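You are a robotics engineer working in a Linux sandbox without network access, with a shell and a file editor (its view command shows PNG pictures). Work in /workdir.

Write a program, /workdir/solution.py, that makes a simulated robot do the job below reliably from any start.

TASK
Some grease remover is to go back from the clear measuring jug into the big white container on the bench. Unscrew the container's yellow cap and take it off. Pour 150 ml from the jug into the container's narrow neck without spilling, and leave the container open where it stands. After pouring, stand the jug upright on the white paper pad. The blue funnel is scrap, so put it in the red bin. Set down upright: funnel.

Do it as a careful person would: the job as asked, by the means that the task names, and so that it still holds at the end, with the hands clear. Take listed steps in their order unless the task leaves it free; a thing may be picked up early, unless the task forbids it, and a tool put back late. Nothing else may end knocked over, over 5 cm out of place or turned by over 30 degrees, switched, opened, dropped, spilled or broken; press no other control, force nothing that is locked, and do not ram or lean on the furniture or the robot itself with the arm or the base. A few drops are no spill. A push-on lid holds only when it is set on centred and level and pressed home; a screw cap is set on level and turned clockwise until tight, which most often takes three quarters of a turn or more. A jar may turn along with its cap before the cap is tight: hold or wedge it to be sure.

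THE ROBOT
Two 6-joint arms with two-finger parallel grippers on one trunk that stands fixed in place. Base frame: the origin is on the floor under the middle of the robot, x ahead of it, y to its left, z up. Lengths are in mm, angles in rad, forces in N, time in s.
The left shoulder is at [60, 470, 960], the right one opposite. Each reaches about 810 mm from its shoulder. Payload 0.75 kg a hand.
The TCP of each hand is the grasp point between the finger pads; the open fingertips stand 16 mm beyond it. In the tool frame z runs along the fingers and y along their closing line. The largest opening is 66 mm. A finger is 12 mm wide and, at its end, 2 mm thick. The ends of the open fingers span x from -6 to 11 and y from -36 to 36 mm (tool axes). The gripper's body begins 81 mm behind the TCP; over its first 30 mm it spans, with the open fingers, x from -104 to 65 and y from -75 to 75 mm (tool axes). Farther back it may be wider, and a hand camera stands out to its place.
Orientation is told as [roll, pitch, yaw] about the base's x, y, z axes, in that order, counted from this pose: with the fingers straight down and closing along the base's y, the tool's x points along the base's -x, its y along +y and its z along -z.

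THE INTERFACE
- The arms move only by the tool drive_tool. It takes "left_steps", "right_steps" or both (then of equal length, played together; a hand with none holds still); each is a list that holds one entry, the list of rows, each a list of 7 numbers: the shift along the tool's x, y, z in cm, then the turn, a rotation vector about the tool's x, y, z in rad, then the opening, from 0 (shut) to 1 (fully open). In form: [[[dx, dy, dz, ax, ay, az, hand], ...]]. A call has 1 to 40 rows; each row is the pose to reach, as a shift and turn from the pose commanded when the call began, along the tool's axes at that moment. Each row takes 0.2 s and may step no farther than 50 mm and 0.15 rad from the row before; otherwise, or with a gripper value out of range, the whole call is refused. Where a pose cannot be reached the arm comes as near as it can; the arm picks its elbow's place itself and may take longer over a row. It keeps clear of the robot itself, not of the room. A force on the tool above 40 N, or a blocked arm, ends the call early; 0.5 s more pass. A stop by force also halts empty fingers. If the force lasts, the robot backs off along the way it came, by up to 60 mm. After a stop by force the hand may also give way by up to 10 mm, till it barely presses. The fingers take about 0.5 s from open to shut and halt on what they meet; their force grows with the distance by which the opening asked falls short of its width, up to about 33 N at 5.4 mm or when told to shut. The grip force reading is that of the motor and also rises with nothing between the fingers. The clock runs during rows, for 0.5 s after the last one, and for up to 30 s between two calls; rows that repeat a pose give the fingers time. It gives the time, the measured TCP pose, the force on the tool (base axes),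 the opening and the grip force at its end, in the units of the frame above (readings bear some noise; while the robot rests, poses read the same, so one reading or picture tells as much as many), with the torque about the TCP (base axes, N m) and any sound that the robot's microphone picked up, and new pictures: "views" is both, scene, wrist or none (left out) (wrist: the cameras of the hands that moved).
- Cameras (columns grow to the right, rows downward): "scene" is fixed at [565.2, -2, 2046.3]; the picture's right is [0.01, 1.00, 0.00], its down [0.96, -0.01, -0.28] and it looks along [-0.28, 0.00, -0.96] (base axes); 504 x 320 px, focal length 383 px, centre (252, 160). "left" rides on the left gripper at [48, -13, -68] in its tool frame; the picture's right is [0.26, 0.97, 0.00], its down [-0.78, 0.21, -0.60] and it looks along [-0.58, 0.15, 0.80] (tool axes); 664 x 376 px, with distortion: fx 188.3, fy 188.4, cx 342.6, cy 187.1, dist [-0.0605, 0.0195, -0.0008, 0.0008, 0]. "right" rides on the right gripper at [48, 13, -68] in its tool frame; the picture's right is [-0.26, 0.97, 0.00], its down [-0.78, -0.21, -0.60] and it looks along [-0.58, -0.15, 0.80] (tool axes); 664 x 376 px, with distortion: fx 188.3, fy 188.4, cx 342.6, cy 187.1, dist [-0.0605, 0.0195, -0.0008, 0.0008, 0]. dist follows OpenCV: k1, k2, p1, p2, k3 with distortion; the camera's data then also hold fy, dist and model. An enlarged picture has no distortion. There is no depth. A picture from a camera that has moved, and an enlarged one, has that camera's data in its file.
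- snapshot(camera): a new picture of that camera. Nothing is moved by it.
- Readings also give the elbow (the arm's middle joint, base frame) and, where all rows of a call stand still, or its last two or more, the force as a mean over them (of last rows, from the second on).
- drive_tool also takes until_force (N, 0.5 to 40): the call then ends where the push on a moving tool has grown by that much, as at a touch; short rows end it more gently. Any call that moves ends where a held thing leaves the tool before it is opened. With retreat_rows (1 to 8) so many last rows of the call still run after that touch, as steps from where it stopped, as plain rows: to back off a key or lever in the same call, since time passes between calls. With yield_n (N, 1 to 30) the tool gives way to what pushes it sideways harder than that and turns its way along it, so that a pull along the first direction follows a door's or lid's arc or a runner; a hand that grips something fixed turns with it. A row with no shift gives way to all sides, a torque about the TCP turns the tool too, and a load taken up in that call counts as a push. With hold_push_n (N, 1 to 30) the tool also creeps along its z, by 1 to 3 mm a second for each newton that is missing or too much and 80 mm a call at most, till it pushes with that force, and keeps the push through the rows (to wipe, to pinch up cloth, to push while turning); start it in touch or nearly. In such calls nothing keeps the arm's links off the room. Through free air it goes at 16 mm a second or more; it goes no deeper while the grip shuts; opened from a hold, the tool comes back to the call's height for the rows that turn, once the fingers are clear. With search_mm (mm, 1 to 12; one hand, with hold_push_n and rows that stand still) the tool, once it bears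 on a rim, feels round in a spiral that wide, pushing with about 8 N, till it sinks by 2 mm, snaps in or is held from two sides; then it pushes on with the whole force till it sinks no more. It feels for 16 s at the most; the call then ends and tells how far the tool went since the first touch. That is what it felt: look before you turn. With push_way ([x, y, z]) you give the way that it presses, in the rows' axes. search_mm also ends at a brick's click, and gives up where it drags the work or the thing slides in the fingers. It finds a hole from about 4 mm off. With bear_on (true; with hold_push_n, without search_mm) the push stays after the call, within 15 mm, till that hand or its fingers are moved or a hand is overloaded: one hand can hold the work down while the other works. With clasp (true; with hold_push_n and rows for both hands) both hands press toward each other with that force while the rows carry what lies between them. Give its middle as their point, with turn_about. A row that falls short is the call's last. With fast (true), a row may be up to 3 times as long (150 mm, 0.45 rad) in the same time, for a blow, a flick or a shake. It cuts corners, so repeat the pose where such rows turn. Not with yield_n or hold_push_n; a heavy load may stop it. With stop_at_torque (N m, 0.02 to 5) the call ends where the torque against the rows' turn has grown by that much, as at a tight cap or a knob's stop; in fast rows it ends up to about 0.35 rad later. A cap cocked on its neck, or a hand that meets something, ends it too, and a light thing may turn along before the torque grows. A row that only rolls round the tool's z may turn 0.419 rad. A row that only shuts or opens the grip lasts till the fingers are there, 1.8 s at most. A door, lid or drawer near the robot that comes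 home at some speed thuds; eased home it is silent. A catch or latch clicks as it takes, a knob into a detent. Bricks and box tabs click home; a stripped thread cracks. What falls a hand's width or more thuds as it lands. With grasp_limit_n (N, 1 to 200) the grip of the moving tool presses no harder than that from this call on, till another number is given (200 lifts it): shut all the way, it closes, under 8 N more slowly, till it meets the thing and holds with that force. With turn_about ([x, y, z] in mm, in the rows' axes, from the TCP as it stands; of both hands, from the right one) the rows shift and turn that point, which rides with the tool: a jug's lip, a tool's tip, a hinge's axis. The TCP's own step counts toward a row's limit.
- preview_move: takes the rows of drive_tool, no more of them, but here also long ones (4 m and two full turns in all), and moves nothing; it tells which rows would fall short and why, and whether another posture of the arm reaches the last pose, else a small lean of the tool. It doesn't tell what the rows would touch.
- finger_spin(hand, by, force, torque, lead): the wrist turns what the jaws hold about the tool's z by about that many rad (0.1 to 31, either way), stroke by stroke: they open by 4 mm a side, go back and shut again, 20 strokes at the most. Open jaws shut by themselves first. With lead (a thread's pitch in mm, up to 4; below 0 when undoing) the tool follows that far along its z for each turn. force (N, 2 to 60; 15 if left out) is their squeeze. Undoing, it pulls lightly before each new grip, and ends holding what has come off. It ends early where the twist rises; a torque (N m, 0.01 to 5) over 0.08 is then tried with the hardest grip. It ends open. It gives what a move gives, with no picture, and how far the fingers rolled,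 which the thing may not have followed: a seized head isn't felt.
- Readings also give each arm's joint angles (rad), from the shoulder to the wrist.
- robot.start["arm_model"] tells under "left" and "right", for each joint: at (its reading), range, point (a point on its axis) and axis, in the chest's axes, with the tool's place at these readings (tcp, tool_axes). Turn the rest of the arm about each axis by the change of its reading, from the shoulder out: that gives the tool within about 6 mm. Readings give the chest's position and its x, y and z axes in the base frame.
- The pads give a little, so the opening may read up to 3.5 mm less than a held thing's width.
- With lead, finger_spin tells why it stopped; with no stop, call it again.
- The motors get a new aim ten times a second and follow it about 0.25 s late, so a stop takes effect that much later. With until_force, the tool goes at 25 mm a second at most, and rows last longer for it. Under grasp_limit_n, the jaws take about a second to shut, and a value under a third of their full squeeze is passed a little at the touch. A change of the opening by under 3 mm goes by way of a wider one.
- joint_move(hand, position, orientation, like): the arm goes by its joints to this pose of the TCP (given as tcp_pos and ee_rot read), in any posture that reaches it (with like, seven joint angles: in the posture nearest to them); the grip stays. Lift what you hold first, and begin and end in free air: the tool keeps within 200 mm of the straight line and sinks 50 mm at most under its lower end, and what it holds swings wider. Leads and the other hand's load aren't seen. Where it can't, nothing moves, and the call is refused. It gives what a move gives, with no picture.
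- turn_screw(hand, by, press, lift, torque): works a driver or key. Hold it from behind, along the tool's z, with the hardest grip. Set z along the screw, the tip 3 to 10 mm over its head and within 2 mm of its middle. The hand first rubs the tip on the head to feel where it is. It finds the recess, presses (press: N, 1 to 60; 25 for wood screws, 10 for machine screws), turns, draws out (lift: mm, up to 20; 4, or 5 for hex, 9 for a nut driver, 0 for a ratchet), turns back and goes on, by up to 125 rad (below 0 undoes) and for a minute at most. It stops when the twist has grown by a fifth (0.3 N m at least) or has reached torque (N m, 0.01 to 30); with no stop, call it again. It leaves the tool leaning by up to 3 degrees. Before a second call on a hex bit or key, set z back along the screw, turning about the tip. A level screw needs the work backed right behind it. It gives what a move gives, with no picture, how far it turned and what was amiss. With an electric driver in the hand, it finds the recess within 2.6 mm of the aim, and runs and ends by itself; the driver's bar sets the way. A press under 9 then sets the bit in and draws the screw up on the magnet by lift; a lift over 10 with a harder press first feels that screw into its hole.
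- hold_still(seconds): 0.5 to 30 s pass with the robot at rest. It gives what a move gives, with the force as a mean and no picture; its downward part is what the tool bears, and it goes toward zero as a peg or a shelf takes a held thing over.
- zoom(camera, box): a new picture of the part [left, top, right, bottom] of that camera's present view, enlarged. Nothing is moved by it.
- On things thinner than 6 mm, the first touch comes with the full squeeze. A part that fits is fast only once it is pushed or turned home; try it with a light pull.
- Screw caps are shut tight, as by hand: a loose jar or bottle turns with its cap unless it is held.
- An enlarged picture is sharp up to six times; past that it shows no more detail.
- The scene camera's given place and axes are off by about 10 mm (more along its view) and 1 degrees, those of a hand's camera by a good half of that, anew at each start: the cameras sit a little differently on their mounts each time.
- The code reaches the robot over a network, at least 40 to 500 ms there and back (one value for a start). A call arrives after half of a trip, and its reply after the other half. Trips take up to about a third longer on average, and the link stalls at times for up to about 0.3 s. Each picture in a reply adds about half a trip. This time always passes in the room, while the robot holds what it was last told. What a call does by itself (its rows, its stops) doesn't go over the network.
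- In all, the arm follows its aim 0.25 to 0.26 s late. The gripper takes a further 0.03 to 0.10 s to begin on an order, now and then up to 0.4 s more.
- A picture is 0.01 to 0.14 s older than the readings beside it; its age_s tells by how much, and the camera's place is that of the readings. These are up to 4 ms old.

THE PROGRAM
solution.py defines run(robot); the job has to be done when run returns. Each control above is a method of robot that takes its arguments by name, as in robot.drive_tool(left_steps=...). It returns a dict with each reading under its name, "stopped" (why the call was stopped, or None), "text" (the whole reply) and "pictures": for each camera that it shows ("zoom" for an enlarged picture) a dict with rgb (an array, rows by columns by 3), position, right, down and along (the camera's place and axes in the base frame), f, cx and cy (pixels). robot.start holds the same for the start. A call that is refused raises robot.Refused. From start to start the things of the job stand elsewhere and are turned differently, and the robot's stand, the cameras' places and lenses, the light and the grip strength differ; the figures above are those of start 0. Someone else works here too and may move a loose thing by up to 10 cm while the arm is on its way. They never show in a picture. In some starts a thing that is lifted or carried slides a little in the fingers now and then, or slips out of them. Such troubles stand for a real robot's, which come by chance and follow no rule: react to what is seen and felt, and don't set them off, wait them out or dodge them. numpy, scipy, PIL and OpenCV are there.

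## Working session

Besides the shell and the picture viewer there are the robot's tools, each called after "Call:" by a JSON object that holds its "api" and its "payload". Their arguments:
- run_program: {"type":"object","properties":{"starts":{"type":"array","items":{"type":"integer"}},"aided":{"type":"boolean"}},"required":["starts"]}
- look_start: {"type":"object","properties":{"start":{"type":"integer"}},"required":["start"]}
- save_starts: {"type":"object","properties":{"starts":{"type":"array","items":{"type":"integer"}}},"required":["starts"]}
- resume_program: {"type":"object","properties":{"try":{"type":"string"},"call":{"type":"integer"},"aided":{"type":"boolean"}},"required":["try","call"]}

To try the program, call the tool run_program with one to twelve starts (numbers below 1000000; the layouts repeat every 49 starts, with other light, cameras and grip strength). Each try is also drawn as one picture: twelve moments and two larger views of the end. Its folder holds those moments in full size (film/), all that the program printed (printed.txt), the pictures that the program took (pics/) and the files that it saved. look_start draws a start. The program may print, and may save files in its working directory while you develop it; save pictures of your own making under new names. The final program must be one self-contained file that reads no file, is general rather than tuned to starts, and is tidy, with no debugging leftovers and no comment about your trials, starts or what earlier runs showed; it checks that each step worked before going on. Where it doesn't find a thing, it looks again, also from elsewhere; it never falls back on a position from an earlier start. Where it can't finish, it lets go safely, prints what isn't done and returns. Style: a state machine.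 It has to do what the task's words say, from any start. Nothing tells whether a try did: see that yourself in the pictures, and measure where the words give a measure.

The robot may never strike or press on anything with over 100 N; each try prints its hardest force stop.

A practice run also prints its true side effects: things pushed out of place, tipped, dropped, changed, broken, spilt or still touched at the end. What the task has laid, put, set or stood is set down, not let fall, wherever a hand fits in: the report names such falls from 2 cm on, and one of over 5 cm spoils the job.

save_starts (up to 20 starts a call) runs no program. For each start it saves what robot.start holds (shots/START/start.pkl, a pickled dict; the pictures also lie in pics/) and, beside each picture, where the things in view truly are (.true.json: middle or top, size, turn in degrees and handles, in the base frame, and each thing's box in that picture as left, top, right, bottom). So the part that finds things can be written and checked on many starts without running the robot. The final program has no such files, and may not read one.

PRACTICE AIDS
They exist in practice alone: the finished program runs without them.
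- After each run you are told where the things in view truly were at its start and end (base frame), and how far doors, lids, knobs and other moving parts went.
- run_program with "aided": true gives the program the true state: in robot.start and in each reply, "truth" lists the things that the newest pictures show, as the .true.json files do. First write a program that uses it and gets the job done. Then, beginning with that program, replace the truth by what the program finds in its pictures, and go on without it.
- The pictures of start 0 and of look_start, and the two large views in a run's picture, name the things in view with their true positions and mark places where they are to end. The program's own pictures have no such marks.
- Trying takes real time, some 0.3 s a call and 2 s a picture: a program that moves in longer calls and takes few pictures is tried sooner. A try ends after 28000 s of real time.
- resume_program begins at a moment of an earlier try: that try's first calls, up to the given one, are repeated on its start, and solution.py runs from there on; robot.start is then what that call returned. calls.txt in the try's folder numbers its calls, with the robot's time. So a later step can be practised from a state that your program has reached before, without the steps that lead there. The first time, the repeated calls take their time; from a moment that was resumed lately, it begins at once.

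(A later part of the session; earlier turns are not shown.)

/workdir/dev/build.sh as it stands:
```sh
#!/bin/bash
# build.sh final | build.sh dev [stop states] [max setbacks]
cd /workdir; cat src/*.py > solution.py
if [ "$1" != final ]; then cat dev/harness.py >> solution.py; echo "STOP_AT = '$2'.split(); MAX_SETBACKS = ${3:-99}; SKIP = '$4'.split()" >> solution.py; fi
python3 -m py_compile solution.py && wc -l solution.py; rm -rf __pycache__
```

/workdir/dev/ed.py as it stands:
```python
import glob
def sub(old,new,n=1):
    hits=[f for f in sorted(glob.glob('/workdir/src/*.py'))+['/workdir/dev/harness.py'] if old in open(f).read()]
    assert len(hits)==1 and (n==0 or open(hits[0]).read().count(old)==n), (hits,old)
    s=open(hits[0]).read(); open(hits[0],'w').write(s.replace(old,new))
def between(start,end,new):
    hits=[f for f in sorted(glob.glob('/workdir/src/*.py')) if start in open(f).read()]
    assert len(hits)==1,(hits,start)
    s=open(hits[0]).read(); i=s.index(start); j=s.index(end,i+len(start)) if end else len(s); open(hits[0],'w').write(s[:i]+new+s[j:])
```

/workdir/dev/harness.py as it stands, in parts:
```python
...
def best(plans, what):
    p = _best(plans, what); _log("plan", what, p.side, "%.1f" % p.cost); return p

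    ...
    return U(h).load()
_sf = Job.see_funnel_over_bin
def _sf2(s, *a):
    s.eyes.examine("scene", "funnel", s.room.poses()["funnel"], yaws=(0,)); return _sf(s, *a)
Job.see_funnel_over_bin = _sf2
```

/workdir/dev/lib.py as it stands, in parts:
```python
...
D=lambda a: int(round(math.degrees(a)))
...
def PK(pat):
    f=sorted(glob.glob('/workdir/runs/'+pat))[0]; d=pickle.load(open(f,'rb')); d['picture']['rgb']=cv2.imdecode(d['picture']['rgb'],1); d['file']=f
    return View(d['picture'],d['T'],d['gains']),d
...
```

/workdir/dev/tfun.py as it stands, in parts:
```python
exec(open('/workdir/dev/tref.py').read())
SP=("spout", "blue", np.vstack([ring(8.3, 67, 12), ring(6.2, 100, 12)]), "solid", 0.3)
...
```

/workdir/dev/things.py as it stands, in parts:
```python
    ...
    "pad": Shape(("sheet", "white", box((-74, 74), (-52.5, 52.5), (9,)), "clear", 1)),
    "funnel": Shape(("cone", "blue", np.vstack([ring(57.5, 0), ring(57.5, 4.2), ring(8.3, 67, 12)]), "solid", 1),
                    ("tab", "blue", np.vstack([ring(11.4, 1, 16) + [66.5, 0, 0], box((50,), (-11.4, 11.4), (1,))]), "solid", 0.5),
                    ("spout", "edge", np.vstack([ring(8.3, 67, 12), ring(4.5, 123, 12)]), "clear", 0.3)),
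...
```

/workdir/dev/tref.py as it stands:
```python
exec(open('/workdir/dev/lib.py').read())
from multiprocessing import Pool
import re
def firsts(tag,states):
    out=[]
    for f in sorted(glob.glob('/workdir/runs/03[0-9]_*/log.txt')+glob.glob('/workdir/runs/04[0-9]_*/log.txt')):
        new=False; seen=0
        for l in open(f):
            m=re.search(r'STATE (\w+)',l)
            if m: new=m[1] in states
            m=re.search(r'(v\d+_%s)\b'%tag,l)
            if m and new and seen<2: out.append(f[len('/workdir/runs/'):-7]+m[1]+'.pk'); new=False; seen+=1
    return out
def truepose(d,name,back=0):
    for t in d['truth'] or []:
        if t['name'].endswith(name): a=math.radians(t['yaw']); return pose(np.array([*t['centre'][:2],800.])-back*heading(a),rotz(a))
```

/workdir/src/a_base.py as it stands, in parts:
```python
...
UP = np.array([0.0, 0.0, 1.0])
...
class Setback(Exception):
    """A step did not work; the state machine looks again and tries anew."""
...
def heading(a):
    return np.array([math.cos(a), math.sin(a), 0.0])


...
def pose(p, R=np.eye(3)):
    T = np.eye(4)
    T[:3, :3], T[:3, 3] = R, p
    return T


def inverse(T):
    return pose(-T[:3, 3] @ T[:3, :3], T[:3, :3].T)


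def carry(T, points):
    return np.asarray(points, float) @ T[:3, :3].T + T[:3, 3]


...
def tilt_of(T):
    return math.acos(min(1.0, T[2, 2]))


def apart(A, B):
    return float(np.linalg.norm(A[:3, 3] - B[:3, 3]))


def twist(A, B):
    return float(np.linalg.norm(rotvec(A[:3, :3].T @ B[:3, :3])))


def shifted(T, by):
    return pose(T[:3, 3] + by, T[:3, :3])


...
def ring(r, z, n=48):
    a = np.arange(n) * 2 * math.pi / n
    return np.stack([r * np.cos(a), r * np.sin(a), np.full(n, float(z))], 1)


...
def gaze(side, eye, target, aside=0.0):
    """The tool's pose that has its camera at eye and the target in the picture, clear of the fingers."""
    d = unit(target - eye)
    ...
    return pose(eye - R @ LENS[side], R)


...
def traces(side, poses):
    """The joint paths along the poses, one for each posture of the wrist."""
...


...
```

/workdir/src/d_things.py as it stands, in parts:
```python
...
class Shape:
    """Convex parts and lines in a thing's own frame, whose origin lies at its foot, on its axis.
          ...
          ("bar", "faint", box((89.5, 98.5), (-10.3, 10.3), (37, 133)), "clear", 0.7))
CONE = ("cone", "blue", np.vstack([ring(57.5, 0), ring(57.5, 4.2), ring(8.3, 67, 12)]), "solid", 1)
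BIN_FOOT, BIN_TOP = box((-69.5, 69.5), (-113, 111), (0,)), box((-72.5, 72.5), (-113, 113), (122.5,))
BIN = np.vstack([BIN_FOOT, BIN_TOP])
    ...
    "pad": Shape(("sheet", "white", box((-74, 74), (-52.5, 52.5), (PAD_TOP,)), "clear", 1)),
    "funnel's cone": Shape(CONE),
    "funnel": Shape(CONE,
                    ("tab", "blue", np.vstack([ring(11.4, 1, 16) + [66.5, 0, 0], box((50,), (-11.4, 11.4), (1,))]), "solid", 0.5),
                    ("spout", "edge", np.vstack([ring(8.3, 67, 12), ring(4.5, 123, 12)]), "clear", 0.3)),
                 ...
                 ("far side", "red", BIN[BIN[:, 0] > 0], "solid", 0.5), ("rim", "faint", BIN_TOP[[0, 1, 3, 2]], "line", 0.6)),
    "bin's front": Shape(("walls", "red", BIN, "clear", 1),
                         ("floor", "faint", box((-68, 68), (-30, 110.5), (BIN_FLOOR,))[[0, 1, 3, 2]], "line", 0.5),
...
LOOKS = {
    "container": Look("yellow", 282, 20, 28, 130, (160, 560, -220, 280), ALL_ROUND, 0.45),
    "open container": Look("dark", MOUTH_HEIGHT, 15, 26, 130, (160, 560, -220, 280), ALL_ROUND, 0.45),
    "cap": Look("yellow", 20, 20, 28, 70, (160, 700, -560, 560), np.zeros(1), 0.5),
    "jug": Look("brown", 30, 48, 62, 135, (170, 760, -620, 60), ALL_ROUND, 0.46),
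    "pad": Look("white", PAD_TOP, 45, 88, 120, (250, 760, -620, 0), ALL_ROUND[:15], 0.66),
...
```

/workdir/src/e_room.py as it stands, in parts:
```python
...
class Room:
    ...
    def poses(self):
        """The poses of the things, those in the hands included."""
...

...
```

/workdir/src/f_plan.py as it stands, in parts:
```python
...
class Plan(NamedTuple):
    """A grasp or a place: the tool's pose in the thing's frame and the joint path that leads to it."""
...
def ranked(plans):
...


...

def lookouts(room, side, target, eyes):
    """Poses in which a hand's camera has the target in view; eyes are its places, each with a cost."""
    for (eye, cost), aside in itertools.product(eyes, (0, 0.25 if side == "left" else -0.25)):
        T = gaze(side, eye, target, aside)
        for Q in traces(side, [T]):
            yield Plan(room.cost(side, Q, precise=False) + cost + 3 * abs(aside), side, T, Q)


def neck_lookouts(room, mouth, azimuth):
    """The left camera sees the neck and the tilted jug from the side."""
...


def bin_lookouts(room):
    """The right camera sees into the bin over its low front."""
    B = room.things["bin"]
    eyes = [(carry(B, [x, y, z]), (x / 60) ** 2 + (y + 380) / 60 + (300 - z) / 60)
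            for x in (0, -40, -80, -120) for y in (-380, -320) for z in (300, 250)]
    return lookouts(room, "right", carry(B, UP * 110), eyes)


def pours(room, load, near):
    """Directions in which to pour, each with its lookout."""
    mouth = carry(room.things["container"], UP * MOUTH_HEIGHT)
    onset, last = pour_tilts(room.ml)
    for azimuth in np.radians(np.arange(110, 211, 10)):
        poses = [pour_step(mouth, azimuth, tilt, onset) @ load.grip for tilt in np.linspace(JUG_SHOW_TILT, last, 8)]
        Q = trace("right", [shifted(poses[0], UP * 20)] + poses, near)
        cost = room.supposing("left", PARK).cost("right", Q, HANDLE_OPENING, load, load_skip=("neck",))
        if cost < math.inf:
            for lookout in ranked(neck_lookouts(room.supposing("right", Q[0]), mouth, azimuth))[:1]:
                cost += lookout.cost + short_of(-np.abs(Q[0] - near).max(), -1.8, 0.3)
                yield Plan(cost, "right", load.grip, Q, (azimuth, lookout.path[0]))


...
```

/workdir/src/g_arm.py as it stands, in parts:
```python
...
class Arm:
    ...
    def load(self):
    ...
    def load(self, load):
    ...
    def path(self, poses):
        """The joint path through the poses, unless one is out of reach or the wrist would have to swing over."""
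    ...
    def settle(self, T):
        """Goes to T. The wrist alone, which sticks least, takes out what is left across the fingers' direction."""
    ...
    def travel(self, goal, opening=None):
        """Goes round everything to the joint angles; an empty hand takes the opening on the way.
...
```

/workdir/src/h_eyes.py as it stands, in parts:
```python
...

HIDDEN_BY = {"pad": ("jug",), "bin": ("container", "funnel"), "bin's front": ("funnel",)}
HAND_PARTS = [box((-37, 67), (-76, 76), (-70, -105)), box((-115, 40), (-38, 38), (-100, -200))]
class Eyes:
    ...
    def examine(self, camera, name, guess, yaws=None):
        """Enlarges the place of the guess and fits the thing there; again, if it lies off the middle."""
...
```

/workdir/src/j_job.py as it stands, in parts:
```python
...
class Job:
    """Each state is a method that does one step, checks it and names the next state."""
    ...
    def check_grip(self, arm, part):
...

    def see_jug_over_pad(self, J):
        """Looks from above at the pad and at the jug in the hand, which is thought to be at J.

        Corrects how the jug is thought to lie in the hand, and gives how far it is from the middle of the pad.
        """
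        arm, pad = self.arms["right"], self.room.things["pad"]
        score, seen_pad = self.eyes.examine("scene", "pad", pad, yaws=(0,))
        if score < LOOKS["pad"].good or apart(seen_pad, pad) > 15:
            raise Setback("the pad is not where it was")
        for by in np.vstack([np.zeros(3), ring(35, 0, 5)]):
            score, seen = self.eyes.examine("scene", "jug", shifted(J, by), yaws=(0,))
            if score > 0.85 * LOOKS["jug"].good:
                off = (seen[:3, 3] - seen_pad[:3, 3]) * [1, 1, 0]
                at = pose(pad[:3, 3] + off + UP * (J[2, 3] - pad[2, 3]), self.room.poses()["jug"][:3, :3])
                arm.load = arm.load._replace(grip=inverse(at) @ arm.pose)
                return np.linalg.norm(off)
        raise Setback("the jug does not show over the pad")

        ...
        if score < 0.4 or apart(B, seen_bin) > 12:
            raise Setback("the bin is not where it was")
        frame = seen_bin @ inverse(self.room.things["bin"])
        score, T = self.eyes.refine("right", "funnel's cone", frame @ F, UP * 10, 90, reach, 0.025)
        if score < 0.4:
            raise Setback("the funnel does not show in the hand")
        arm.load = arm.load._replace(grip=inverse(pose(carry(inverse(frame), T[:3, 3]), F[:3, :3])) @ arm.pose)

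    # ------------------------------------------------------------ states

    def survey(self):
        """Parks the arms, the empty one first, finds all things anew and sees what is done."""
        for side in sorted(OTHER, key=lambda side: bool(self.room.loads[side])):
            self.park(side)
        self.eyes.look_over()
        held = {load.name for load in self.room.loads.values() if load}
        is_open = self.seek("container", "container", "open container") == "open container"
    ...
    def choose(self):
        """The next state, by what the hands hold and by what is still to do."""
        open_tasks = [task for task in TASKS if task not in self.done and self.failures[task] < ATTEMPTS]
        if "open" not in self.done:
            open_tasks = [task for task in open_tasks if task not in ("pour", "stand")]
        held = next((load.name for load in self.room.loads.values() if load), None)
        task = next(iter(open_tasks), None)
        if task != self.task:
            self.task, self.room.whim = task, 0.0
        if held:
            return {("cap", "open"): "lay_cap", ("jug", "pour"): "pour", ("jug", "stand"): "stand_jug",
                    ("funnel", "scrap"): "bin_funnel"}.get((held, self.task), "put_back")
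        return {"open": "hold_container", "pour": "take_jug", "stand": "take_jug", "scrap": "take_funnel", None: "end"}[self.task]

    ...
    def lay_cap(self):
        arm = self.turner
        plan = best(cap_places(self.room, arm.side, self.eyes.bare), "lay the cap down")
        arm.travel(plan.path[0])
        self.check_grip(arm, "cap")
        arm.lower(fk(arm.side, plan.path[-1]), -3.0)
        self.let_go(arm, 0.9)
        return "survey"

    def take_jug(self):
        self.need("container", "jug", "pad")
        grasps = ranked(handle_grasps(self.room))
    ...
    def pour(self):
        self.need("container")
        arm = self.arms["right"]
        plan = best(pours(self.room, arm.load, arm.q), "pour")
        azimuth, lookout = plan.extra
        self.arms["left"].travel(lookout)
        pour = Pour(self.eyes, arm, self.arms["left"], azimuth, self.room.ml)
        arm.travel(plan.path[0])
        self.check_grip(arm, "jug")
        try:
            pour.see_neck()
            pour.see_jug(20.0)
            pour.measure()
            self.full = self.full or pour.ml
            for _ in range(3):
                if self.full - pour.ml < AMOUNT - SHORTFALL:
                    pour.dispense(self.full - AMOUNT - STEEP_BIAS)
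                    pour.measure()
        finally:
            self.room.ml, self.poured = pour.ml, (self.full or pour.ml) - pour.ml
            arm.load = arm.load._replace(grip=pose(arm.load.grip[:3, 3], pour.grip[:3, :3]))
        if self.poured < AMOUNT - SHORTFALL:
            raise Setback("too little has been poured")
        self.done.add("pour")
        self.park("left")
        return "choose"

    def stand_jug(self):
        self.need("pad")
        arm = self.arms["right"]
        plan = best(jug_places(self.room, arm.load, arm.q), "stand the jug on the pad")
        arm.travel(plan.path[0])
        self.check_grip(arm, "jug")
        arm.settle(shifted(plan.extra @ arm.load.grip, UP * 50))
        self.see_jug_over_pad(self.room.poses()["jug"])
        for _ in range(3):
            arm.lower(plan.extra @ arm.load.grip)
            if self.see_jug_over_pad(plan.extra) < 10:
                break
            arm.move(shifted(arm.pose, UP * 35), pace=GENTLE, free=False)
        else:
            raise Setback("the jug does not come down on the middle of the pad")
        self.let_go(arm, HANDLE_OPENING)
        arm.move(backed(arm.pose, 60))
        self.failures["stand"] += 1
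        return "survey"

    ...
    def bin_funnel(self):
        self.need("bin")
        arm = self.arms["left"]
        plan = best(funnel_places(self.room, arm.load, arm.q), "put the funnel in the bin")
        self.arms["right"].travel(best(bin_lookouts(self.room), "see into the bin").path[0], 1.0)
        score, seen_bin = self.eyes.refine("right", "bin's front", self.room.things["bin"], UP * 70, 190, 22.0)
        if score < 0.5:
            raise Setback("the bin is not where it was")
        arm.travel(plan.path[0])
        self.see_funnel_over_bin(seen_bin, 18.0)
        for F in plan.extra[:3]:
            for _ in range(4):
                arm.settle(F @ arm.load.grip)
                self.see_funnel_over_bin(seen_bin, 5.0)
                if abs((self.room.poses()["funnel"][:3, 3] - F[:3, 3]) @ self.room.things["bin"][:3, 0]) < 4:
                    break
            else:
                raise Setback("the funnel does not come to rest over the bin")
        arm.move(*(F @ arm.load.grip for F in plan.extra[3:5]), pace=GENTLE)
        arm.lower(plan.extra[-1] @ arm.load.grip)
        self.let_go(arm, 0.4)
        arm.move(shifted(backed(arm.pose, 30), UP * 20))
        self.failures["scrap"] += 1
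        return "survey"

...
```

Call:
{"api": "run_program", "payload": {"starts": [3,5,26,34,37,38,35,31,33,36,19,30], "aided": true}}

```text
start 3: the program ran to its end; ended at 116 s after 72 calls; force stops 0; side effects: none; picture: runs/037_start3/film.png
truly, at the start (base frame, mm): grease remover container middle [380.0, 0.0, 941.0], turned 90.0 degrees; measuring jug middle [395.0, -270.0, 872.0], turned 81.0 degrees; inspection pad middle [570.0, -256.0, 804.0], turned 0.0 degrees; funnel middle [400.0, 234.0, 862.0], turned 21.0 degrees; reject bin top [535.0, -40.0, 804.0], turned 0.0 degrees; steel ring middle [657.0, 440.0, 893.0], turned -20.0 degrees
truly, at the end (base frame, mm): grease remover container middle [380.0, 0.0, 941.0], turned 90.0 degrees; measuring jug middle [395.0, -270.0, 872.0], turned 81.0 degrees; inspection pad middle [570.0, -256.0, 804.0], turned 0.0 degrees; funnel middle [541.0, -20.0, 866.0], turned -63.0 degrees; reject bin top [535.0, -40.0, 804.0], turned 0.0 degrees
truly, parts that move: gauge platen slides from 0 (shut) to 55 (open) mm: -0 at the start, -0 to -0 on the way, -0 at the end; height gauge lever turns from 0 (shut) to 60 (open) degrees: -0 at the start, -0 to -0 on the way, -0 at the end; air valve turns from 0 (shut) to 90 (open) degrees: 0 at the start, 0 to 0 on the way, 0 at the end; emergency stop button slides from 0 (shut) to 8 (open) mm: 0 at the start, 0 to 0 on the way, 0 at the end; belt speed dial turns from 0 (shut) to 120 (open) degrees: 60 at the start, 60 to 60 on the way, 60 at the end; height gauge zero button slides from 0 (shut) to 4 (open) mm: -0 at the start, -0 to -0 on the way, -0 at the end; gauge start button slides from 0 (shut) to 4 (open) mm: -0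 at the start, -0 to -0 on the way, -0 at the end; tool drawer slides from 0 (shut) to 360 (open) mm: 0 at the start, 0 to 0 on the way, 0 at the end
Poured 0 ml
ml None 310.0 real 238

start 5: the program ran to its end; ended at 118 s after 65 calls; force stops 0; side effects: none; picture: runs/037_start5/film.png
truly, at the start (base frame, mm): grease remover container middle [398.0, 50.0, 941.0], turned 90.0 degrees; measuring jug middle [391.0, -175.0, 872.0], turned -84.0 degrees; inspection pad middle [481.0, -392.0, 804.0], turned 17.0 degrees; funnel middle [531.0, 273.0, 862.0], turned -30.0 degrees; reject bin top [553.0, 10.0, 804.0], turned 0.0 degrees; lid middle [398.0, 50.0, 1075.0], turned 90.0 degrees
truly, at the end (base frame, mm): grease remover container middle [398.0, 50.0, 941.0], turned 90.0 degrees; measuring jug middle [391.0, -175.0, 872.0], turned -84.0 degrees; inspection pad middle [481.0, -392.0, 804.0], turned 17.0 degrees; funnel middle [554.0, 24.0, 866.0], turned -64.0 degrees; reject bin top [553.0, 10.0, 804.0], turned 0.0 degrees
truly, parts that move: gauge platen slides from 0 (shut) to 55 (open) mm: -0 at the start, -0 to -0 on the way, -0 at the end; height gauge lever turns from 0 (shut) to 60 (open) degrees: -0 at the start, -0 to -0 on the way, -0 at the end; air valve turns from 0 (shut) to 90 (open) degrees: 0 at the start, 0 to 0 on the way, 0 at the end; height gauge zero button slides from 0 (shut) to 4 (open) mm: -0 at the start, -0 to -0 on the way, -0 at the end; emergency stop button slides from 0 (shut) to 8 (open) mm: 0 at the start, 0 to 0 on the way, 0 at the end; belt speed dial turns from 0 (shut) to 120 (open) degrees: 60 at the start, 60 to 60 on the way, 60 at the end; tool drawer slides from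 0 (shut) to 360 (open) mm: 0 at the start, 0 to 0 on the way, 0 at the end; gauge start button slides from 0 (shut) to 4 (open) mm: -0 at the start, -0 to -0 on the way, -0 at the end
Poured 0 ml
ml None 310.0 real 287

start 26: the program ran to its end; ended at 108 s after 70 calls; force stops 0; side effects: none; picture: runs/037_start26/film.png
truly, at the start (base frame, mm): grease remover container middle [437.0, 59.0, 941.0], turned 92.0 degrees; measuring jug middle [447.0, -224.0, 872.0], turned -50.0 degrees; inspection pad middle [652.0, -237.0, 804.0], turned -89.0 degrees; funnel middle [517.0, 264.0, 862.0], turned -18.0 degrees; reject bin top [605.0, 34.0, 804.0], turned 0.0 degrees; lid middle [437.0, 59.0, 1075.0], turned 92.0 degrees
truly, at the end (base frame, mm): grease remover container middle [437.0, 59.0, 941.0], turned 92.0 degrees; measuring jug middle [447.0, -224.0, 872.0], turned -50.0 degrees; inspection pad middle [652.0, -237.0, 804.0], turned -89.0 degrees; funnel middle [602.0, 55.0, 866.0], turned -84.0 degrees; reject bin top [605.0, 34.0, 804.0], turned 0.0 degrees
truly, parts that move: gauge platen slides from 0 (shut) to 55 (open) mm: -0 at the start, -0 to -0 on the way, -0 at the end; height gauge lever turns from 0 (shut) to 60 (open) degrees: -0 at the start, -0 to -0 on the way, -0 at the end; height gauge zero button slides from 0 (shut) to 4 (open) mm: -0 at the start, -0 to -0 on the way, -0 at the end; air valve turns from 0 (shut) to 90 (open) degrees: 0 at the start, 0 to 0 on the way, 0 at the end; belt speed dial turns from 0 (shut) to 120 (open) degrees: 60 at the start, 60 to 60 on the way, 60 at the end; emergency stop button slides from 0 (shut) to 8 (open) mm: 0 at the start, 0 to 0 on the way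, 0 at the end; reset button slides from 0 (shut) to 4 (open) mm: -0 at the start, -0 to -0 on the way, -0 at the end; tool drawer slides from 0 (shut) to 360 (open) mm: 0 at the start, 0 to 0 on the way, 0 at the end
Poured 0 ml
ml None 310.0 real 254

start 34: the program ran to its end; ended at 101 s after 65 calls; force stops 0; side effects: none; picture: runs/037_start34/film.png
truly, at the start (base frame, mm): grease remover container middle [421.0, 50.0, 941.0], turned 90.0 degrees; measuring jug middle [403.0, -217.0, 872.0], turned 13.0 degrees; inspection pad middle [570.0, -388.0, 804.0], turned -13.0 degrees; funnel middle [516.0, 277.0, 862.0], turned -109.0 degrees; reject bin top [576.0, 10.0, 804.0], turned 0.0 degrees; lid middle [421.0, 50.0, 1075.0], turned 90.0 degrees
truly, at the end (base frame, mm): grease remover container middle [421.0, 50.0, 941.0], turned 90.0 degrees; measuring jug middle [403.0, -217.0, 872.0], turned 13.0 degrees; inspection pad middle [570.0, -388.0, 804.0], turned -13.0 degrees; funnel middle [566.0, 41.0, 866.0], turned -121.0 degrees; reject bin top [576.0, 15.0, 804.0], turned 1.0 degrees
truly, parts that move: gauge platen slides from 0 (shut) to 55 (open) mm: -0 at the start, -0 to -0 on the way, -0 at the end; height gauge lever turns from 0 (shut) to 60 (open) degrees: -0 at the start, -0 to -0 on the way, -0 at the end; height gauge zero button slides from 0 (shut) to 4 (open) mm: -0 at the start, -0 to -0 on the way, -0 at the end; air valve turns from 0 (shut) to 90 (open) degrees: 0 at the start, 0 to 0 on the way, 0 at the end; belt speed dial turns from 0 (shut) to 120 (open) degrees: 60 at the start, 60 to 60 on the way, 60 at the end; tool drawer slides from 0 (shut) to 360 (open) mm: 0 at the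 start, 0 to 0 on the way, 0 at the end; emergency stop button slides from 0 (shut) to 8 (open) mm: 0 at the start, 0 to 0 on the way, 0 at the end; reset button slides from 0 (shut) to 4 (open) mm: -0 at the start, -0 to -0 on the way, -0 at the end
Poured 0 ml
ml None 310.0 real 197

start 37: the program ran to its end; ended at 100 s after 67 calls; force stops 0; side effects: none; picture: runs/037_start37/film.png
truly, at the start (base frame, mm): grease remover container middle [400.0, 32.0, 941.0], turned 90.0 degrees; measuring jug middle [376.0, -297.0, 872.0], turned 157.0 degrees; inspection pad middle [606.0, -252.0, 804.0], turned -79.0 degrees; funnel middle [554.0, 261.0, 862.0], turned 7.0 degrees; reject bin top [555.0, -8.0, 804.0], turned 0.0 degrees; steel ring middle [657.0, 440.0, 893.0], turned -20.0 degrees
truly, at the end (base frame, mm): grease remover container middle [400.0, 32.0, 941.0], turned 90.0 degrees; measuring jug middle [376.0, -297.0, 872.0], turned 157.0 degrees; inspection pad middle [606.0, -252.0, 804.0], turned -79.0 degrees; funnel middle [554.0, 8.0, 866.0], turned -82.0 degrees; reject bin top [555.0, -8.0, 804.0], turned 0.0 degrees
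truly, parts that move: gauge platen slides from 0 (shut) to 55 (open) mm: -0 at the start, -0 to -0 on the way, -0 at the end; height gauge lever turns from 0 (shut) to 60 (open) degrees: -0 at the start, -0 to -0 on the way, -0 at the end; air valve turns from 0 (shut) to 90 (open) degrees: 0 at the start, 0 to 0 on the way, 0 at the end; belt speed dial turns from 0 (shut) to 120 (open) degrees: 60 at the start, 60 to 60 on the way, 60 at the end; height gauge zero button slides from 0 (shut) to 4 (open) mm: -0 at the start, -0 to -0 on the way, -0 at the end; emergency stop button slides from 0 (shut) to 8 (open) mm: 0 at the start, 0 to 0 on the way, 0 at the end; reset button slides from 0 (shut) to 4 (open) mm: -0 at the start, -0 to -0 on the way, -0 at the end; mastering button slides from 0 (shut) to 4 (open) mm: -0 at the start, -0 to -0 on the way, -0 at the end
Poured 0 ml
ml None 310.0 real 209

start 38: the program ran to its end; ended at 95 s after 67 calls; force stops 0; side effects: none; picture: runs/037_start38/film.png
truly, at the start (base frame, mm): grease remover container middle [355.0, 0.0, 941.0], turned 90.0 degrees; measuring jug middle [387.0, -315.0, 872.0], turned -9.0 degrees; inspection pad middle [518.0, -489.0, 804.0], turned 113.0 degrees; funnel middle [327.0, 195.0, 862.0], turned 90.0 degrees; reject bin top [510.0, -40.0, 804.0], turned 0.0 degrees; steel ring middle [657.0, 440.0, 893.0], turned -20.0 degrees
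truly, at the end (base frame, mm): grease remover container middle [355.0, 0.0, 941.0], turned 90.0 degrees; measuring jug middle [387.0, -315.0, 872.0], turned -9.0 degrees; inspection pad middle [518.0, -489.0, 804.0], turned 113.0 degrees; funnel middle [499.0, 5.0, 866.0], turned 135.0 degrees; reject bin top [510.0, -40.0, 804.0], turned 0.0 degrees
truly, parts that move: gauge platen slides from 0 (shut) to 55 (open) mm: -0 at the start, -0 to -0 on the way, -0 at the end; height gauge lever turns from 0 (shut) to 60 (open) degrees: -0 at the start, -0 to -0 on the way, -0 at the end; height gauge zero button slides from 0 (shut) to 4 (open) mm: -0 at the start, -0 to -0 on the way, -0 at the end; air valve turns from 0 (shut) to 90 (open) degrees: 0 at the start, 0 to 0 on the way, 0 at the end; emergency stop button slides from 0 (shut) to 8 (open) mm: 0 at the start, 0 to 0 on the way, 0 at the end; belt speed dial turns from 0 (shut) to 120 (open) degrees: 60 at the start, 60 to 60 on the way, 60 at the end; reset button slides from 0 (shut) to 4 (open) mm: -0 at the start, -0 to -0 on the way, -0 at the end; tool drawer slides from 0 (shut) to 360 (open) mm: 0 at the start, 0 to 0 on the way, 0 at the end
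Poured 0 ml
ml None 310.0 real 189

start 35: the program ran to its end; ended at 127 s after 67 calls; force stops 0; side effects: none; picture: runs/037_start35/film.png
truly, at the start (base frame, mm): grease remover container middle [345.0, 0.0, 941.0], turned 90.0 degrees; measuring jug middle [342.0, -300.0, 872.0], turned 103.0 degrees; inspection pad middle [526.0, -280.0, 804.0], turned -78.0 degrees; funnel middle [364.0, 195.0, 862.0], turned -81.0 degrees; reject bin top [500.0, -40.0, 804.0], turned 0.0 degrees; steel ring middle [657.0, 440.0, 893.0], turned -20.0 degrees
truly, at the end (base frame, mm): grease remover container middle [345.0, 0.0, 941.0], turned 90.0 degrees; measuring jug middle [342.0, -300.0, 872.0], turned 103.0 degrees; inspection pad middle [526.0, -280.0, 804.0], turned -78.0 degrees; funnel middle [507.0, -19.0, 866.0], turned -51.0 degrees; reject bin top [500.0, -40.0, 804.0], turned 0.0 degrees
truly, parts that move: gauge platen slides from 0 (shut) to 55 (open) mm: -0 at the start, -0 to -0 on the way, -0 at the end; height gauge lever turns from 0 (shut) to 60 (open) degrees: -0 at the start, -0 to -0 on the way, -0 at the end; height gauge zero button slides from 0 (shut) to 4 (open) mm: -0 at the start, -0 to -0 on the way, -0 at the end; air valve turns from 0 (shut) to 90 (open) degrees: 0 at the start, 0 to 0 on the way, 0 at the end; emergency stop button slides from 0 (shut) to 8 (open) mm: 0 at the start, 0 to 0 on the way, 0 at the end; tool drawer slides from 0 (shut) to 360 (open) mm: 0 at the start, 0 to 0 on the way, 0 at the end; belt speed dial turns from 0 (shut) to 120 (open) degrees: 60 at the start, 60 to 60 on the way, 60 at the end
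Poured 0 ml
ml None 310.0 real 217

start 31: the program ran to its end; ended at 116 s after 70 calls; force stops 0; side effects: none; picture: runs/037_start31/film.png
truly, at the start (base frame, mm): grease remover container middle [306.0, 50.0, 941.0], turned 90.0 degrees; measuring jug middle [317.0, -225.0, 872.0], turned -170.0 degrees; inspection pad middle [450.0, -401.0, 804.0], turned -103.0 degrees; funnel middle [373.0, 352.0, 862.0], turned -142.0 degrees; reject bin top [461.0, 10.0, 804.0], turned 0.0 degrees; steel ring middle [607.0, 490.0, 893.0], turned -20.0 degrees; air valve middle [592.0, -450.0, 860.0], turned to 0.0 degrees (shut 0.0, open 90.0); lid middle [306.0, 50.0, 1075.0], turned 90.0 degrees
truly, at the end (base frame, mm): grease remover container middle [306.0, 50.0, 941.0], turned 90.0 degrees; measuring jug middle [317.0, -225.0, 872.0], turned -170.0 degrees; inspection pad middle [450.0, -401.0, 804.0], turned -103.0 degrees; funnel middle [473.0, 27.0, 866.0], turned 43.0 degrees
truly, parts that move: air valve turns from 0 (shut) to 90 (open) degrees: 0 at the start, 0 to 0 on the way, 0 at the end; gauge platen slides from 0 (shut) to 55 (open) mm: -0 at the start, -0 to -0 on the way, -0 at the end; height gauge lever turns from 0 (shut) to 60 (open) degrees: -0 at the start, -0 to -0 on the way, -0 at the end; emergency stop button slides from 0 (shut) to 8 (open) mm: 0 at the start, 0 to 0 on the way, 0 at the end; belt speed dial turns from 0 (shut) to 120 (open) degrees: 60 at the start, 60 to 60 on the way, 60 at the end; reset button slides from 0 (shut) to 4 (open) mm: -0 at the start, -0 to -0 on the way, -0 at the end; height gauge zero button slides from 0 (shut) to 4 (open) mm: -0 at the start, -0 to -0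 on the way, -0 at the end; tool drawer slides from 0 (shut) to 360 (open) mm: 0 at the start, 0 to 0 on the way, 0 at the end
Poured 0 ml
ml None 310.0 real 246

start 33: the program ran to its end; ended at 109 s after 73 calls; force stops 0; side effects: none; picture: runs/037_start33/film.png
truly, at the start (base frame, mm): grease remover container middle [292.0, 50.0, 941.0], turned 90.0 degrees; measuring jug middle [273.0, -168.0, 872.0], turned 88.0 degrees; inspection pad middle [475.0, -217.0, 804.0], turned -22.0 degrees; funnel middle [407.0, 297.0, 862.0], turned 93.0 degrees; reject bin top [447.0, 10.0, 804.0], turned 0.0 degrees; steel ring middle [607.0, 490.0, 893.0], turned -20.0 degrees; air valve middle [592.0, -450.0, 860.0], turned to 0.0 degrees (shut 0.0, open 90.0); lid middle [292.0, 50.0, 1075.0], turned 90.0 degrees
truly, at the end (base frame, mm): grease remover container middle [292.0, 50.0, 941.0], turned 90.0 degrees; measuring jug middle [273.0, -168.0, 872.0], turned 88.0 degrees; inspection pad middle [475.0, -217.0, 804.0], turned -22.0 degrees; funnel middle [452.0, 31.0, 866.0], turned 60.0 degrees
truly, parts that move: air valve turns from 0 (shut) to 90 (open) degrees: 0 at the start, 0 to 0 on the way, 0 at the end; gauge platen slides from 0 (shut) to 55 (open) mm: -0 at the start, -0 to -0 on the way, -0 at the end; height gauge lever turns from 0 (shut) to 60 (open) degrees: -0 at the start, -0 to -0 on the way, -0 at the end; height gauge zero button slides from 0 (shut) to 4 (open) mm: -0 at the start, -0 to -0 on the way, -0 at the end; emergency stop button slides from 0 (shut) to 8 (open) mm: 0 at the start, 0 to 0 on the way, 0 at the end; tool drawer slides from 0 (shut) to 360 (open) mm: 0 at the start,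 0 to 0 on the way, 0 at the end; belt speed dial turns from 0 (shut) to 120 (open) degrees: 60 at the start, 60 to 60 on the way, 60 at the end; reset button slides from 0 (shut) to 4 (open) mm: -0 at the start, -0 to -0 on the way, -0 at the end
Poured 0 ml
ml None 310.0 real 286

start 36: the program ran to its end; ended at 110 s after 68 calls; force stops 0; side effects: none; picture: runs/037_start36/film.png
truly, at the start (base frame, mm): grease remover container middle [304.0, 50.0, 941.0], turned 90.0 degrees; measuring jug middle [300.0, -287.0, 872.0], turned -82.0 degrees; inspection pad middle [481.0, -335.0, 804.0], turned -67.0 degrees; funnel middle [545.0, 261.0, 862.0], turned 97.0 degrees; reject bin top [459.0, 10.0, 804.0], turned 0.0 degrees; steel ring middle [607.0, 490.0, 893.0], turned -20.0 degrees; air valve middle [592.0, -450.0, 860.0], turned to 0.0 degrees (shut 0.0, open 90.0); lid middle [304.0, 50.0, 1075.0], turned 90.0 degrees
truly, at the end (base frame, mm): grease remover container middle [304.0, 50.0, 941.0], turned 90.0 degrees; measuring jug middle [300.0, -287.0, 872.0], turned -82.0 degrees; inspection pad middle [481.0, -335.0, 804.0], turned -67.0 degrees; funnel middle [462.0, 34.0, 866.0], turned 43.0 degrees
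truly, parts that move: air valve turns from 0 (shut) to 90 (open) degrees: 0 at the start, 0 to 0 on the way, 0 at the end; gauge platen slides from 0 (shut) to 55 (open) mm: -0 at the start, -0 to -0 on the way, -0 at the end; height gauge zero button slides from 0 (shut) to 4 (open) mm: -0 at the start, -0 to -0 on the way, -0 at the end; height gauge lever turns from 0 (shut) to 60 (open) degrees: -0 at the start, -0 to -0 on the way, -0 at the end; emergency stop button slides from 0 (shut) to 8 (open) mm: 0 at the start, 0 to 0 on the way, 0 at the end; tool drawer slides from 0 (shut) to 360 (open) mm: 0 at the start, 0 to 0 on the way, 0 at the end; belt speed dial turns from 0 (shut) to 120 (open) degrees: 60 at the start, 60 to 60 on the way, 60 at the end; reset button slides from 0 (shut) to 4 (open) mm: -0 at the start, -0 to -0 on the way, -0 at the end
Poured 0 ml
ml None 310.0 real 278

start 19: the program ran to its end; ended at 105 s after 67 calls; force stops 0; side effects: none; picture: runs/037_start19/film.png
truly, at the start (base frame, mm): grease remover container middle [307.0, 52.0, 941.0], turned -10.0 degrees; measuring jug middle [326.0, -275.0, 872.0], turned -94.0 degrees; inspection pad middle [526.0, -158.0, 804.0], turned -168.0 degrees; funnel middle [393.0, 319.0, 862.0], turned -36.0 degrees; reject bin top [505.0, 42.0, 804.0], turned 0.0 degrees; steel ring middle [607.0, 490.0, 893.0], turned -20.0 degrees; air valve middle [592.0, -450.0, 860.0], turned to 0.0 degrees (shut 0.0, open 90.0); lid middle [307.0, 52.0, 1075.0], turned -10.0 degrees
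truly, at the end (base frame, mm): grease remover container middle [307.0, 52.0, 941.0], turned -10.0 degrees; measuring jug middle [326.0, -275.0, 872.0], turned -94.0 degrees; inspection pad middle [526.0, -158.0, 804.0], turned -168.0 degrees; funnel middle [507.0, 56.0, 866.0], turned -46.0 degrees
truly, parts that move: air valve turns from 0 (shut) to 90 (open) degrees: 0 at the start, 0 to 0 on the way, 0 at the end; gauge platen slides from 0 (shut) to 55 (open) mm: -0 at the start, -0 to -0 on the way, -0 at the end; height gauge lever turns from 0 (shut) to 60 (open) degrees: -0 at the start, -0 to -0 on the way, -0 at the end; height gauge zero button slides from 0 (shut) to 4 (open) mm: -0 at the start, -0 to -0 on the way, -0 at the end; belt speed dial turns from 0 (shut) to 120 (open) degrees: 60 at the start, 60 to 60 on the way, 60 at the end; emergency stop button slides from 0 (shut) to 8 (open) mm: 0 at the start, 0 to 0 on the way, 0 at the end; gauge start button slides from 0 (shut) to 4 (open) mm: -0 at the start, -0 to -0 on the way, -0 at the end; tool drawer slides from 0 (shut) to 360 (open) mm: 0 at the start, 0 to 0 on the way, 0 at the end
Poured 0 ml
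ml None 310.0 real 231

start 30: the program ran to its end; ended at 114 s after 63 calls; force stops 0; side effects: none; picture: runs/037_start30/film.png
truly, at the start (base frame, mm): grease remover container middle [356.0, 23.0, 941.0], turned 124.0 degrees; measuring jug middle [354.0, -272.0, 872.0], turned -179.0 degrees; inspection pad middle [537.0, -317.0, 804.0], turned -11.0 degrees; funnel middle [449.0, 344.0, 862.0], turned -108.0 degrees; reject bin top [555.0, 42.0, 804.0], turned 0.0 degrees; steel ring middle [657.0, 490.0, 893.0], turned -20.0 degrees
truly, at the end (base frame, mm): grease remover container middle [356.0, 23.0, 941.0], turned 124.0 degrees; measuring jug middle [354.0, -272.0, 872.0], turned -179.0 degrees; inspection pad middle [537.0, -317.0, 804.0], turned -11.0 degrees; funnel middle [553.0, 57.0, 866.0], turned -91.0 degrees
truly, parts that move: gauge platen slides from 0 (shut) to 55 (open) mm: -0 at the start, -0 to -0 on the way, -0 at the end; height gauge lever turns from 0 (shut) to 60 (open) degrees: -0 at the start, -0 to -0 on the way, -0 at the end; air valve turns from 0 (shut) to 90 (open) degrees: 0 at the start, 0 to 0 on the way, 0 at the end; belt speed dial turns from 0 (shut) to 120 (open) degrees: 60 at the start, 60 to 60 on the way, 60 at the end; emergency stop button slides from 0 (shut) to 8 (open) mm: 0 at the start, 0 to 0 on the way, 0 at the end; reset button slides from 0 (shut) to 4 (open) mm: -0 at the start, -0 to -0 on the way, -0 at the end; height gauge zero button slides from 0 (shut) to 4 (open) mm: -0 at the start, -0 to -0 on the way, -0 at the end; gauge start button slides from 0 (shut) to 4 (open) mm: -0 at the start, -0 to -0 on the way, -0 at the end
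Poured 0 ml
ml None 310.0 real 205
```

```bash
cd /workdir; cat > dev/funstat.py <<'E'
exec(open('/workdir/dev/tref.py').read())
for f in sorted(glob.glob('/workdir/runs/%s_*/log.txt'%sys.argv[1])):
    on=False; out=[]
    for l in open(f):
        if 'STATE' in l: on='bin_funnel' in l
        m=re.search(r'examine scene funnel \((\S+) (\S+) (\S+) y\S+ t(\S+)\) -> (\S+) \((\S+) (\S+) (\S+) y.*(v\d+_funnel)',l)
        if on and m:
            v,d=PK(f[len('/workdir/runs/'):-7]+m[9]+'.pk'); tf=[t for t in d['truth'] if t['name']=='funnel']
            G=d['guess']; S=pose([float(m[6]),float(m[7]),float(m[8])],G[:3,:3])
            if tf: out.append('%s g%s s%s t%d/%d'%(m[5],(carry(G,[10,0,62.5])-tf[0]['centre']).round().astype(int),(carry(S,[10,0,62.5])-tf[0]['centre'])[:2].round().astype(int),D(tilt_of(G)),tf[0]['tilt']))
    print(f.split('/')[-2],' | '.join(out[:4]).replace('  ',' ').replace('[ ','['))
E
python3 dev/funstat.py 037
```

```text
037_start19 0.57 g[-7 -4 -17] s[10 -5] t20/25 | 0.60 g[3 0 -3] s[5 -5] t20/25 | 0.73 g[3 -2 -1] s[3 -5] t16/21 | 0.74 g[4 -9 0] s[3 -5] t13/18
037_start26 0.75 g[-3 5 9] s[-1 5] t20/19 | 0.76 g[2 12 -7] s[1 5] t21/19 | 0.81 g[4 14 -2] s[1 5] t16/15 | 0.87 g[5 3 -4] s[2 4] t13/12
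037_start3 0.88 g[-8 5 5] s[-3 0] t19/19 | 0.86 g[-1 -8 -1] s[-1 0] t20/19 | 0.90 g[1 -2 -5] s[2 0] t16/16 | 0.86 g[1 -1 -3] s[1 0] t13/12
037_start30 0.84 g[7 5 16] s[-5 8] t20/17 | 0.82 g[3 4 -3] s[0 5] t20/17 | 0.82 g[4 8 -3] s[1 4] t17/14 | 0.82 g[3 8 -3] s[2 5] t14/11
037_start31 0.71 g[0 -1 6] s[-4 2] t20/20 | 0.72 g[-2 1 -4] s[1 3] t21/21 | 0.64 g[-3 0 -3] s[0 2] t16/16 | 0.64 g[-1 4 -3] s[-1 3] t13/13
037_start33 0.63 g[0 2 -1] s[2 -1] t20/21 | 0.63 g[3 -2 -2] s[2 -1] t21/21 | 0.63 g[1 -3 -3] s[2 -2] t20/21 | 0.61 g[1 -2 -1] s[1 -1] t17/17
037_start34 0.75 g[-6 -4 -9] s[1 -1] t20/23 | 0.85 g[2 -3 2] s[0 0] t20/23 | 0.84 g[1 -8 1] s[0 -1] t16/19 | 0.84 g[4 4 -2] s[1 -1] t13/16
037_start35 0.88 g[2 3 4] s[-2 -1] t20/20 | 0.87 g[-2 5 -3] s[-3 0] t20/19 | 0.86 g[-2 5 -3] s[-2 0] t17/16 | 0.86 g[-2 10 -5] s[-2 0] t13/13
037_start36 0.58 g[-5 -2 -4] s[5 -2] t21/22 | 0.58 g[5 -4 -3] s[4 -3] t20/22 | 0.59 g[5 -3 -2] s[3 -1] t17/18 | 0.57 g[4 -2 -4] s[3 -3] t13/15
037_start37 0.50 g[7 8 12] s[0 -2] t20/18 | 0.52 g[-1 -2 -6] s[1 3] t21/18 | 0.58 g[2 8 -6] s[1 4] t17/15 | 0.61 g[2 4 -4] s[1 4] t13/11
037_start38 0.88 g[-4 -4 -1] s[4 -2] t20/22 | 0.88 g[4 0 -3] s[3 -2] t20/21 | 0.91 g[4 -1 -1] s[2 -2] t16/18 | 0.84 g[3 -1 -4] s[2 -1] t14/15
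037_start5 0.66 g[1 3 0] s[-1 -2] t21/21 | 0.61 g[-1 -4 -3] s[-1 0] t21/21 | 0.73 g[-2 -3 -3] s[-1 -1] t16/17 | 0.75 g[-1 6 -3] s[-1 0] t14/14
```

```bash
cd /workdir; cp -r src /tmp/src_before_funnel; python3 - <<'E'
exec(open('/workdir/dev/ed.py').read())
between('    def see_jug_over_pad(self, J):','    # ------------------------------------------------------------ states','''    def see_load_over(self, arm, under, T):
        """Looks from above at the thing under the load and at the load, which is thought to be at T.

        Corrects how the load is thought to lie in the hand, and gives its place in the frame of the thing under it.
        """
        name, place = arm.load.name, self.room.things[under]
        self.check_grip(arm, name)
        score, seen_place = self.eyes.examine("scene", under, place, yaws=(0,))
        if score < LOOKS[under].good or apart(seen_place, place) > 15 or twist(seen_place, place) > 0.12:
            raise Setback(f"the {under} is not where it was")
        for by in np.vstack([np.zeros(3), ring(35, 0, 5)]):
            score, seen = self.eyes.examine("scene", name, shifted(T, by), yaws=(0,))
            if score > 0.85 * LOOKS[name].good:
                at = seen[:3, 3] + place[:3, 3] - seen_place[:3, 3]
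                arm.load = arm.load._replace(grip=inverse(pose(at, self.room.poses()[name][:3, :3])) @ arm.pose)
                return carry(inverse(place), at)
        raise Setback(f"the {name} does not show over the {under}")

''')
sub('''        self.check_grip(arm, "jug")
        arm.settle(shifted(plan.extra @ arm.load.grip, UP * 50))
        self.see_jug_over_pad(self.room.poses()["jug"])''','''        arm.settle(shifted(plan.extra @ arm.load.grip, UP * 50))
        self.see_load_over(arm, "pad", self.room.poses()["jug"])''')
sub('if self.see_jug_over_pad(plan.extra) < 10:','if np.linalg.norm(self.see_load_over(arm, "pad", plan.extra)[:2]) < 10:')
between('        self.arms["right"].travel(best(bin_lookouts','            else:\n                raise Setback("the funnel does not come to rest','''        arm.travel(plan.path[0])
        self.see_load_over(arm, "bin", self.room.poses()["funnel"])
        for F in plan.extra[:3]:
            for _ in range(4):
                arm.settle(F @ arm.load.grip)
                if abs(self.see_load_over(arm, "bin", self.room.poses()["funnel"])[0]) < 4:
                    break
''')
between('def bin_lookouts(room):','def pours(room','')
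between('def lookouts(room, side, target, eyes):','def pours(room','''def lookouts(room, mouth, azimuth):
    """Poses in which the left camera sees the neck and the tilted jug from the side."""
    for oblique, distance, aside in itertools.product(np.radians([0, 12, 24]), (290, 250), (0, 0.25)):
        eye = mouth + distance * heading(azimuth - math.pi / 2 + oblique) + UP * 50
        T = gaze("left", eye, mouth - 55 * heading(azimuth) + UP * 35, aside)
        for Q in traces("left", [T]):
            cost = room.cost("left", Q, precise=False) + (oblique / 0.3) ** 2 + (290 - distance) / 60 + 3 * aside
            yield Plan(cost, "left", T, Q)


''')
sub('ranked(neck_lookouts(','ranked(lookouts(')
sub('''    "funnel's cone": Shape(CONE),
    "funnel": Shape(CONE,
''','''    "funnel": Shape(("cone", "blue", np.vstack([ring(57.5, 0), ring(57.5, 4.2), ring(8.3, 67, 12)]), "solid", 1),
''')
sub('''CONE = ("cone", "blue", np.vstack([ring(57.5, 0), ring(57.5, 4.2), ring(8.3, 67, 12)]), "solid", 1)
''','')
between('''    "bin's front": Shape(''','}\nSTAND','')
sub(''', "bin's front": ("funnel",)}''','}')
sub('''_sf = Job.see_funnel_over_bin
def _sf2(s, *a):
    s.eyes.examine("scene", "funnel", s.room.poses()["funnel"], yaws=(0,)); return _sf(s, *a)
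Job.see_funnel_over_bin = _sf2
''','')
E
grep -n "sway" src/*.py; grep -n "def bin_funnel" -A22 src/j_job.py; dev/build.sh dev "" 2 "open pour stand"
```

```text
src/h_eyes.py:90:    def refine(self, side, name, guess, pivot, radius, reach=14.0, sway=0.05):
src/h_eyes.py:93:        spread = [reach] * 3 + [sway, sway, sway * (name != "cap"), 30 * (name == "jug")]
src/i_pour.py:44:    def see_neck(self, reach=3.0, sway=0.0):
src/i_pour.py:48:        score, x = best_fit(view, neck_model(N), np.zeros(6), [reach] * 3 + [sway, sway, 0], round(3 * reach), (16, 10, 6, 4, 3, 2))
327:    def bin_funnel(self):
328-        self.need("bin")
329-        arm = self.arms["left"]
330-        plan = best(funnel_places(self.room, arm.load, arm.q), "put the funnel in the bin")
331-        arm.travel(plan.path[0])
332-        self.see_load_over(arm, "bin", self.room.poses()["funnel"])
333-        for F in plan.extra[:3]:
334-            for _ in range(4):
335-                arm.settle(F @ arm.load.grip)
336-                if abs(self.see_load_over(arm, "bin", self.room.poses()["funnel"])[0]) < 4:
337-                    break
338-            else:
339-                raise Setback("the funnel does not come to rest over the bin")
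340-        arm.move(*(F @ arm.load.grip for F in plan.extra[3:5]), pace=GENTLE)
341-        arm.lower(plan.extra[-1] @ arm.load.grip)
342-        self.let_go(arm, 0.4)
343-        arm.move(shifted(backed(arm.pose, 30), UP * 20))
344-        self.failures["scrap"] += 1
345-        return "survey"
346-
347-    def put_back(self):
348-        """Sets a load down where it was taken from."""
349-        arm = next(arm for arm in self.arms.values() if arm.load)
2038 solution.py
```

```bash
cd /workdir; python3 - <<'E'
exec(open('/workdir/dev/ed.py').read())
sub('radius, reach=14.0, sway=0.05):','radius, reach):')
sub('[sway, sway, sway * (name != "cap"), 30','[0.05, 0.05, 0.05 * (name != "cap"), 30')
between('    def see_load_over(self','    # ------------------------------------------------------------ states','''    def see_load_over(self, arm, under, T):
        """Looks from above at the thing under the load and at the load, which is thought to be at T.

        Corrects how the load is thought to lie in the hand, and gives where it is.
        """
        name, place = arm.load.name, self.room.things[under]
        self.check_grip(arm, name)
        score, seen_place = self.eyes.examine("scene", under, place, yaws=(0,))
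        if score < LOOKS[under].good or apart(seen_place, place) > 15 or twist(seen_place, place) > 0.12:
            raise Setback(f"the {under} is not where it was")
        for by in np.vstack([np.zeros(3), ring(35, 0, 5)]):
            score, seen = self.eyes.examine("scene", name, shifted(T, by), yaws=(0,))
            if score > 0.85 * LOOKS[name].good:
                at = pose(seen[:3, 3] + place[:3, 3] - seen_place[:3, 3], self.room.poses()[name][:3, :3])
                arm.load = arm.load._replace(grip=inverse(at) @ arm.pose)
                return at
        raise Setback(f"the {name} does not show over the {under}")

''')
sub('if np.linalg.norm(self.see_load_over(arm, "pad", plan.extra)[:2]) < 10:','if apart(self.see_load_over(arm, "pad", plan.extra), plan.extra) < 10:')
sub('''                if abs(self.see_load_over(arm, "bin", self.room.poses()["funnel"])[0]) < 4:
''','''                miss = self.see_load_over(arm, "bin", self.room.poses()["funnel"])[:3, 3] - F[:3, 3]
                if np.all(np.abs(miss @ self.room.things["bin"][:3, :2]) < (4, 9)):
''')
E
dev/build.sh dev "" 2 "open pour stand"
```

```text
2039 solution.py
```

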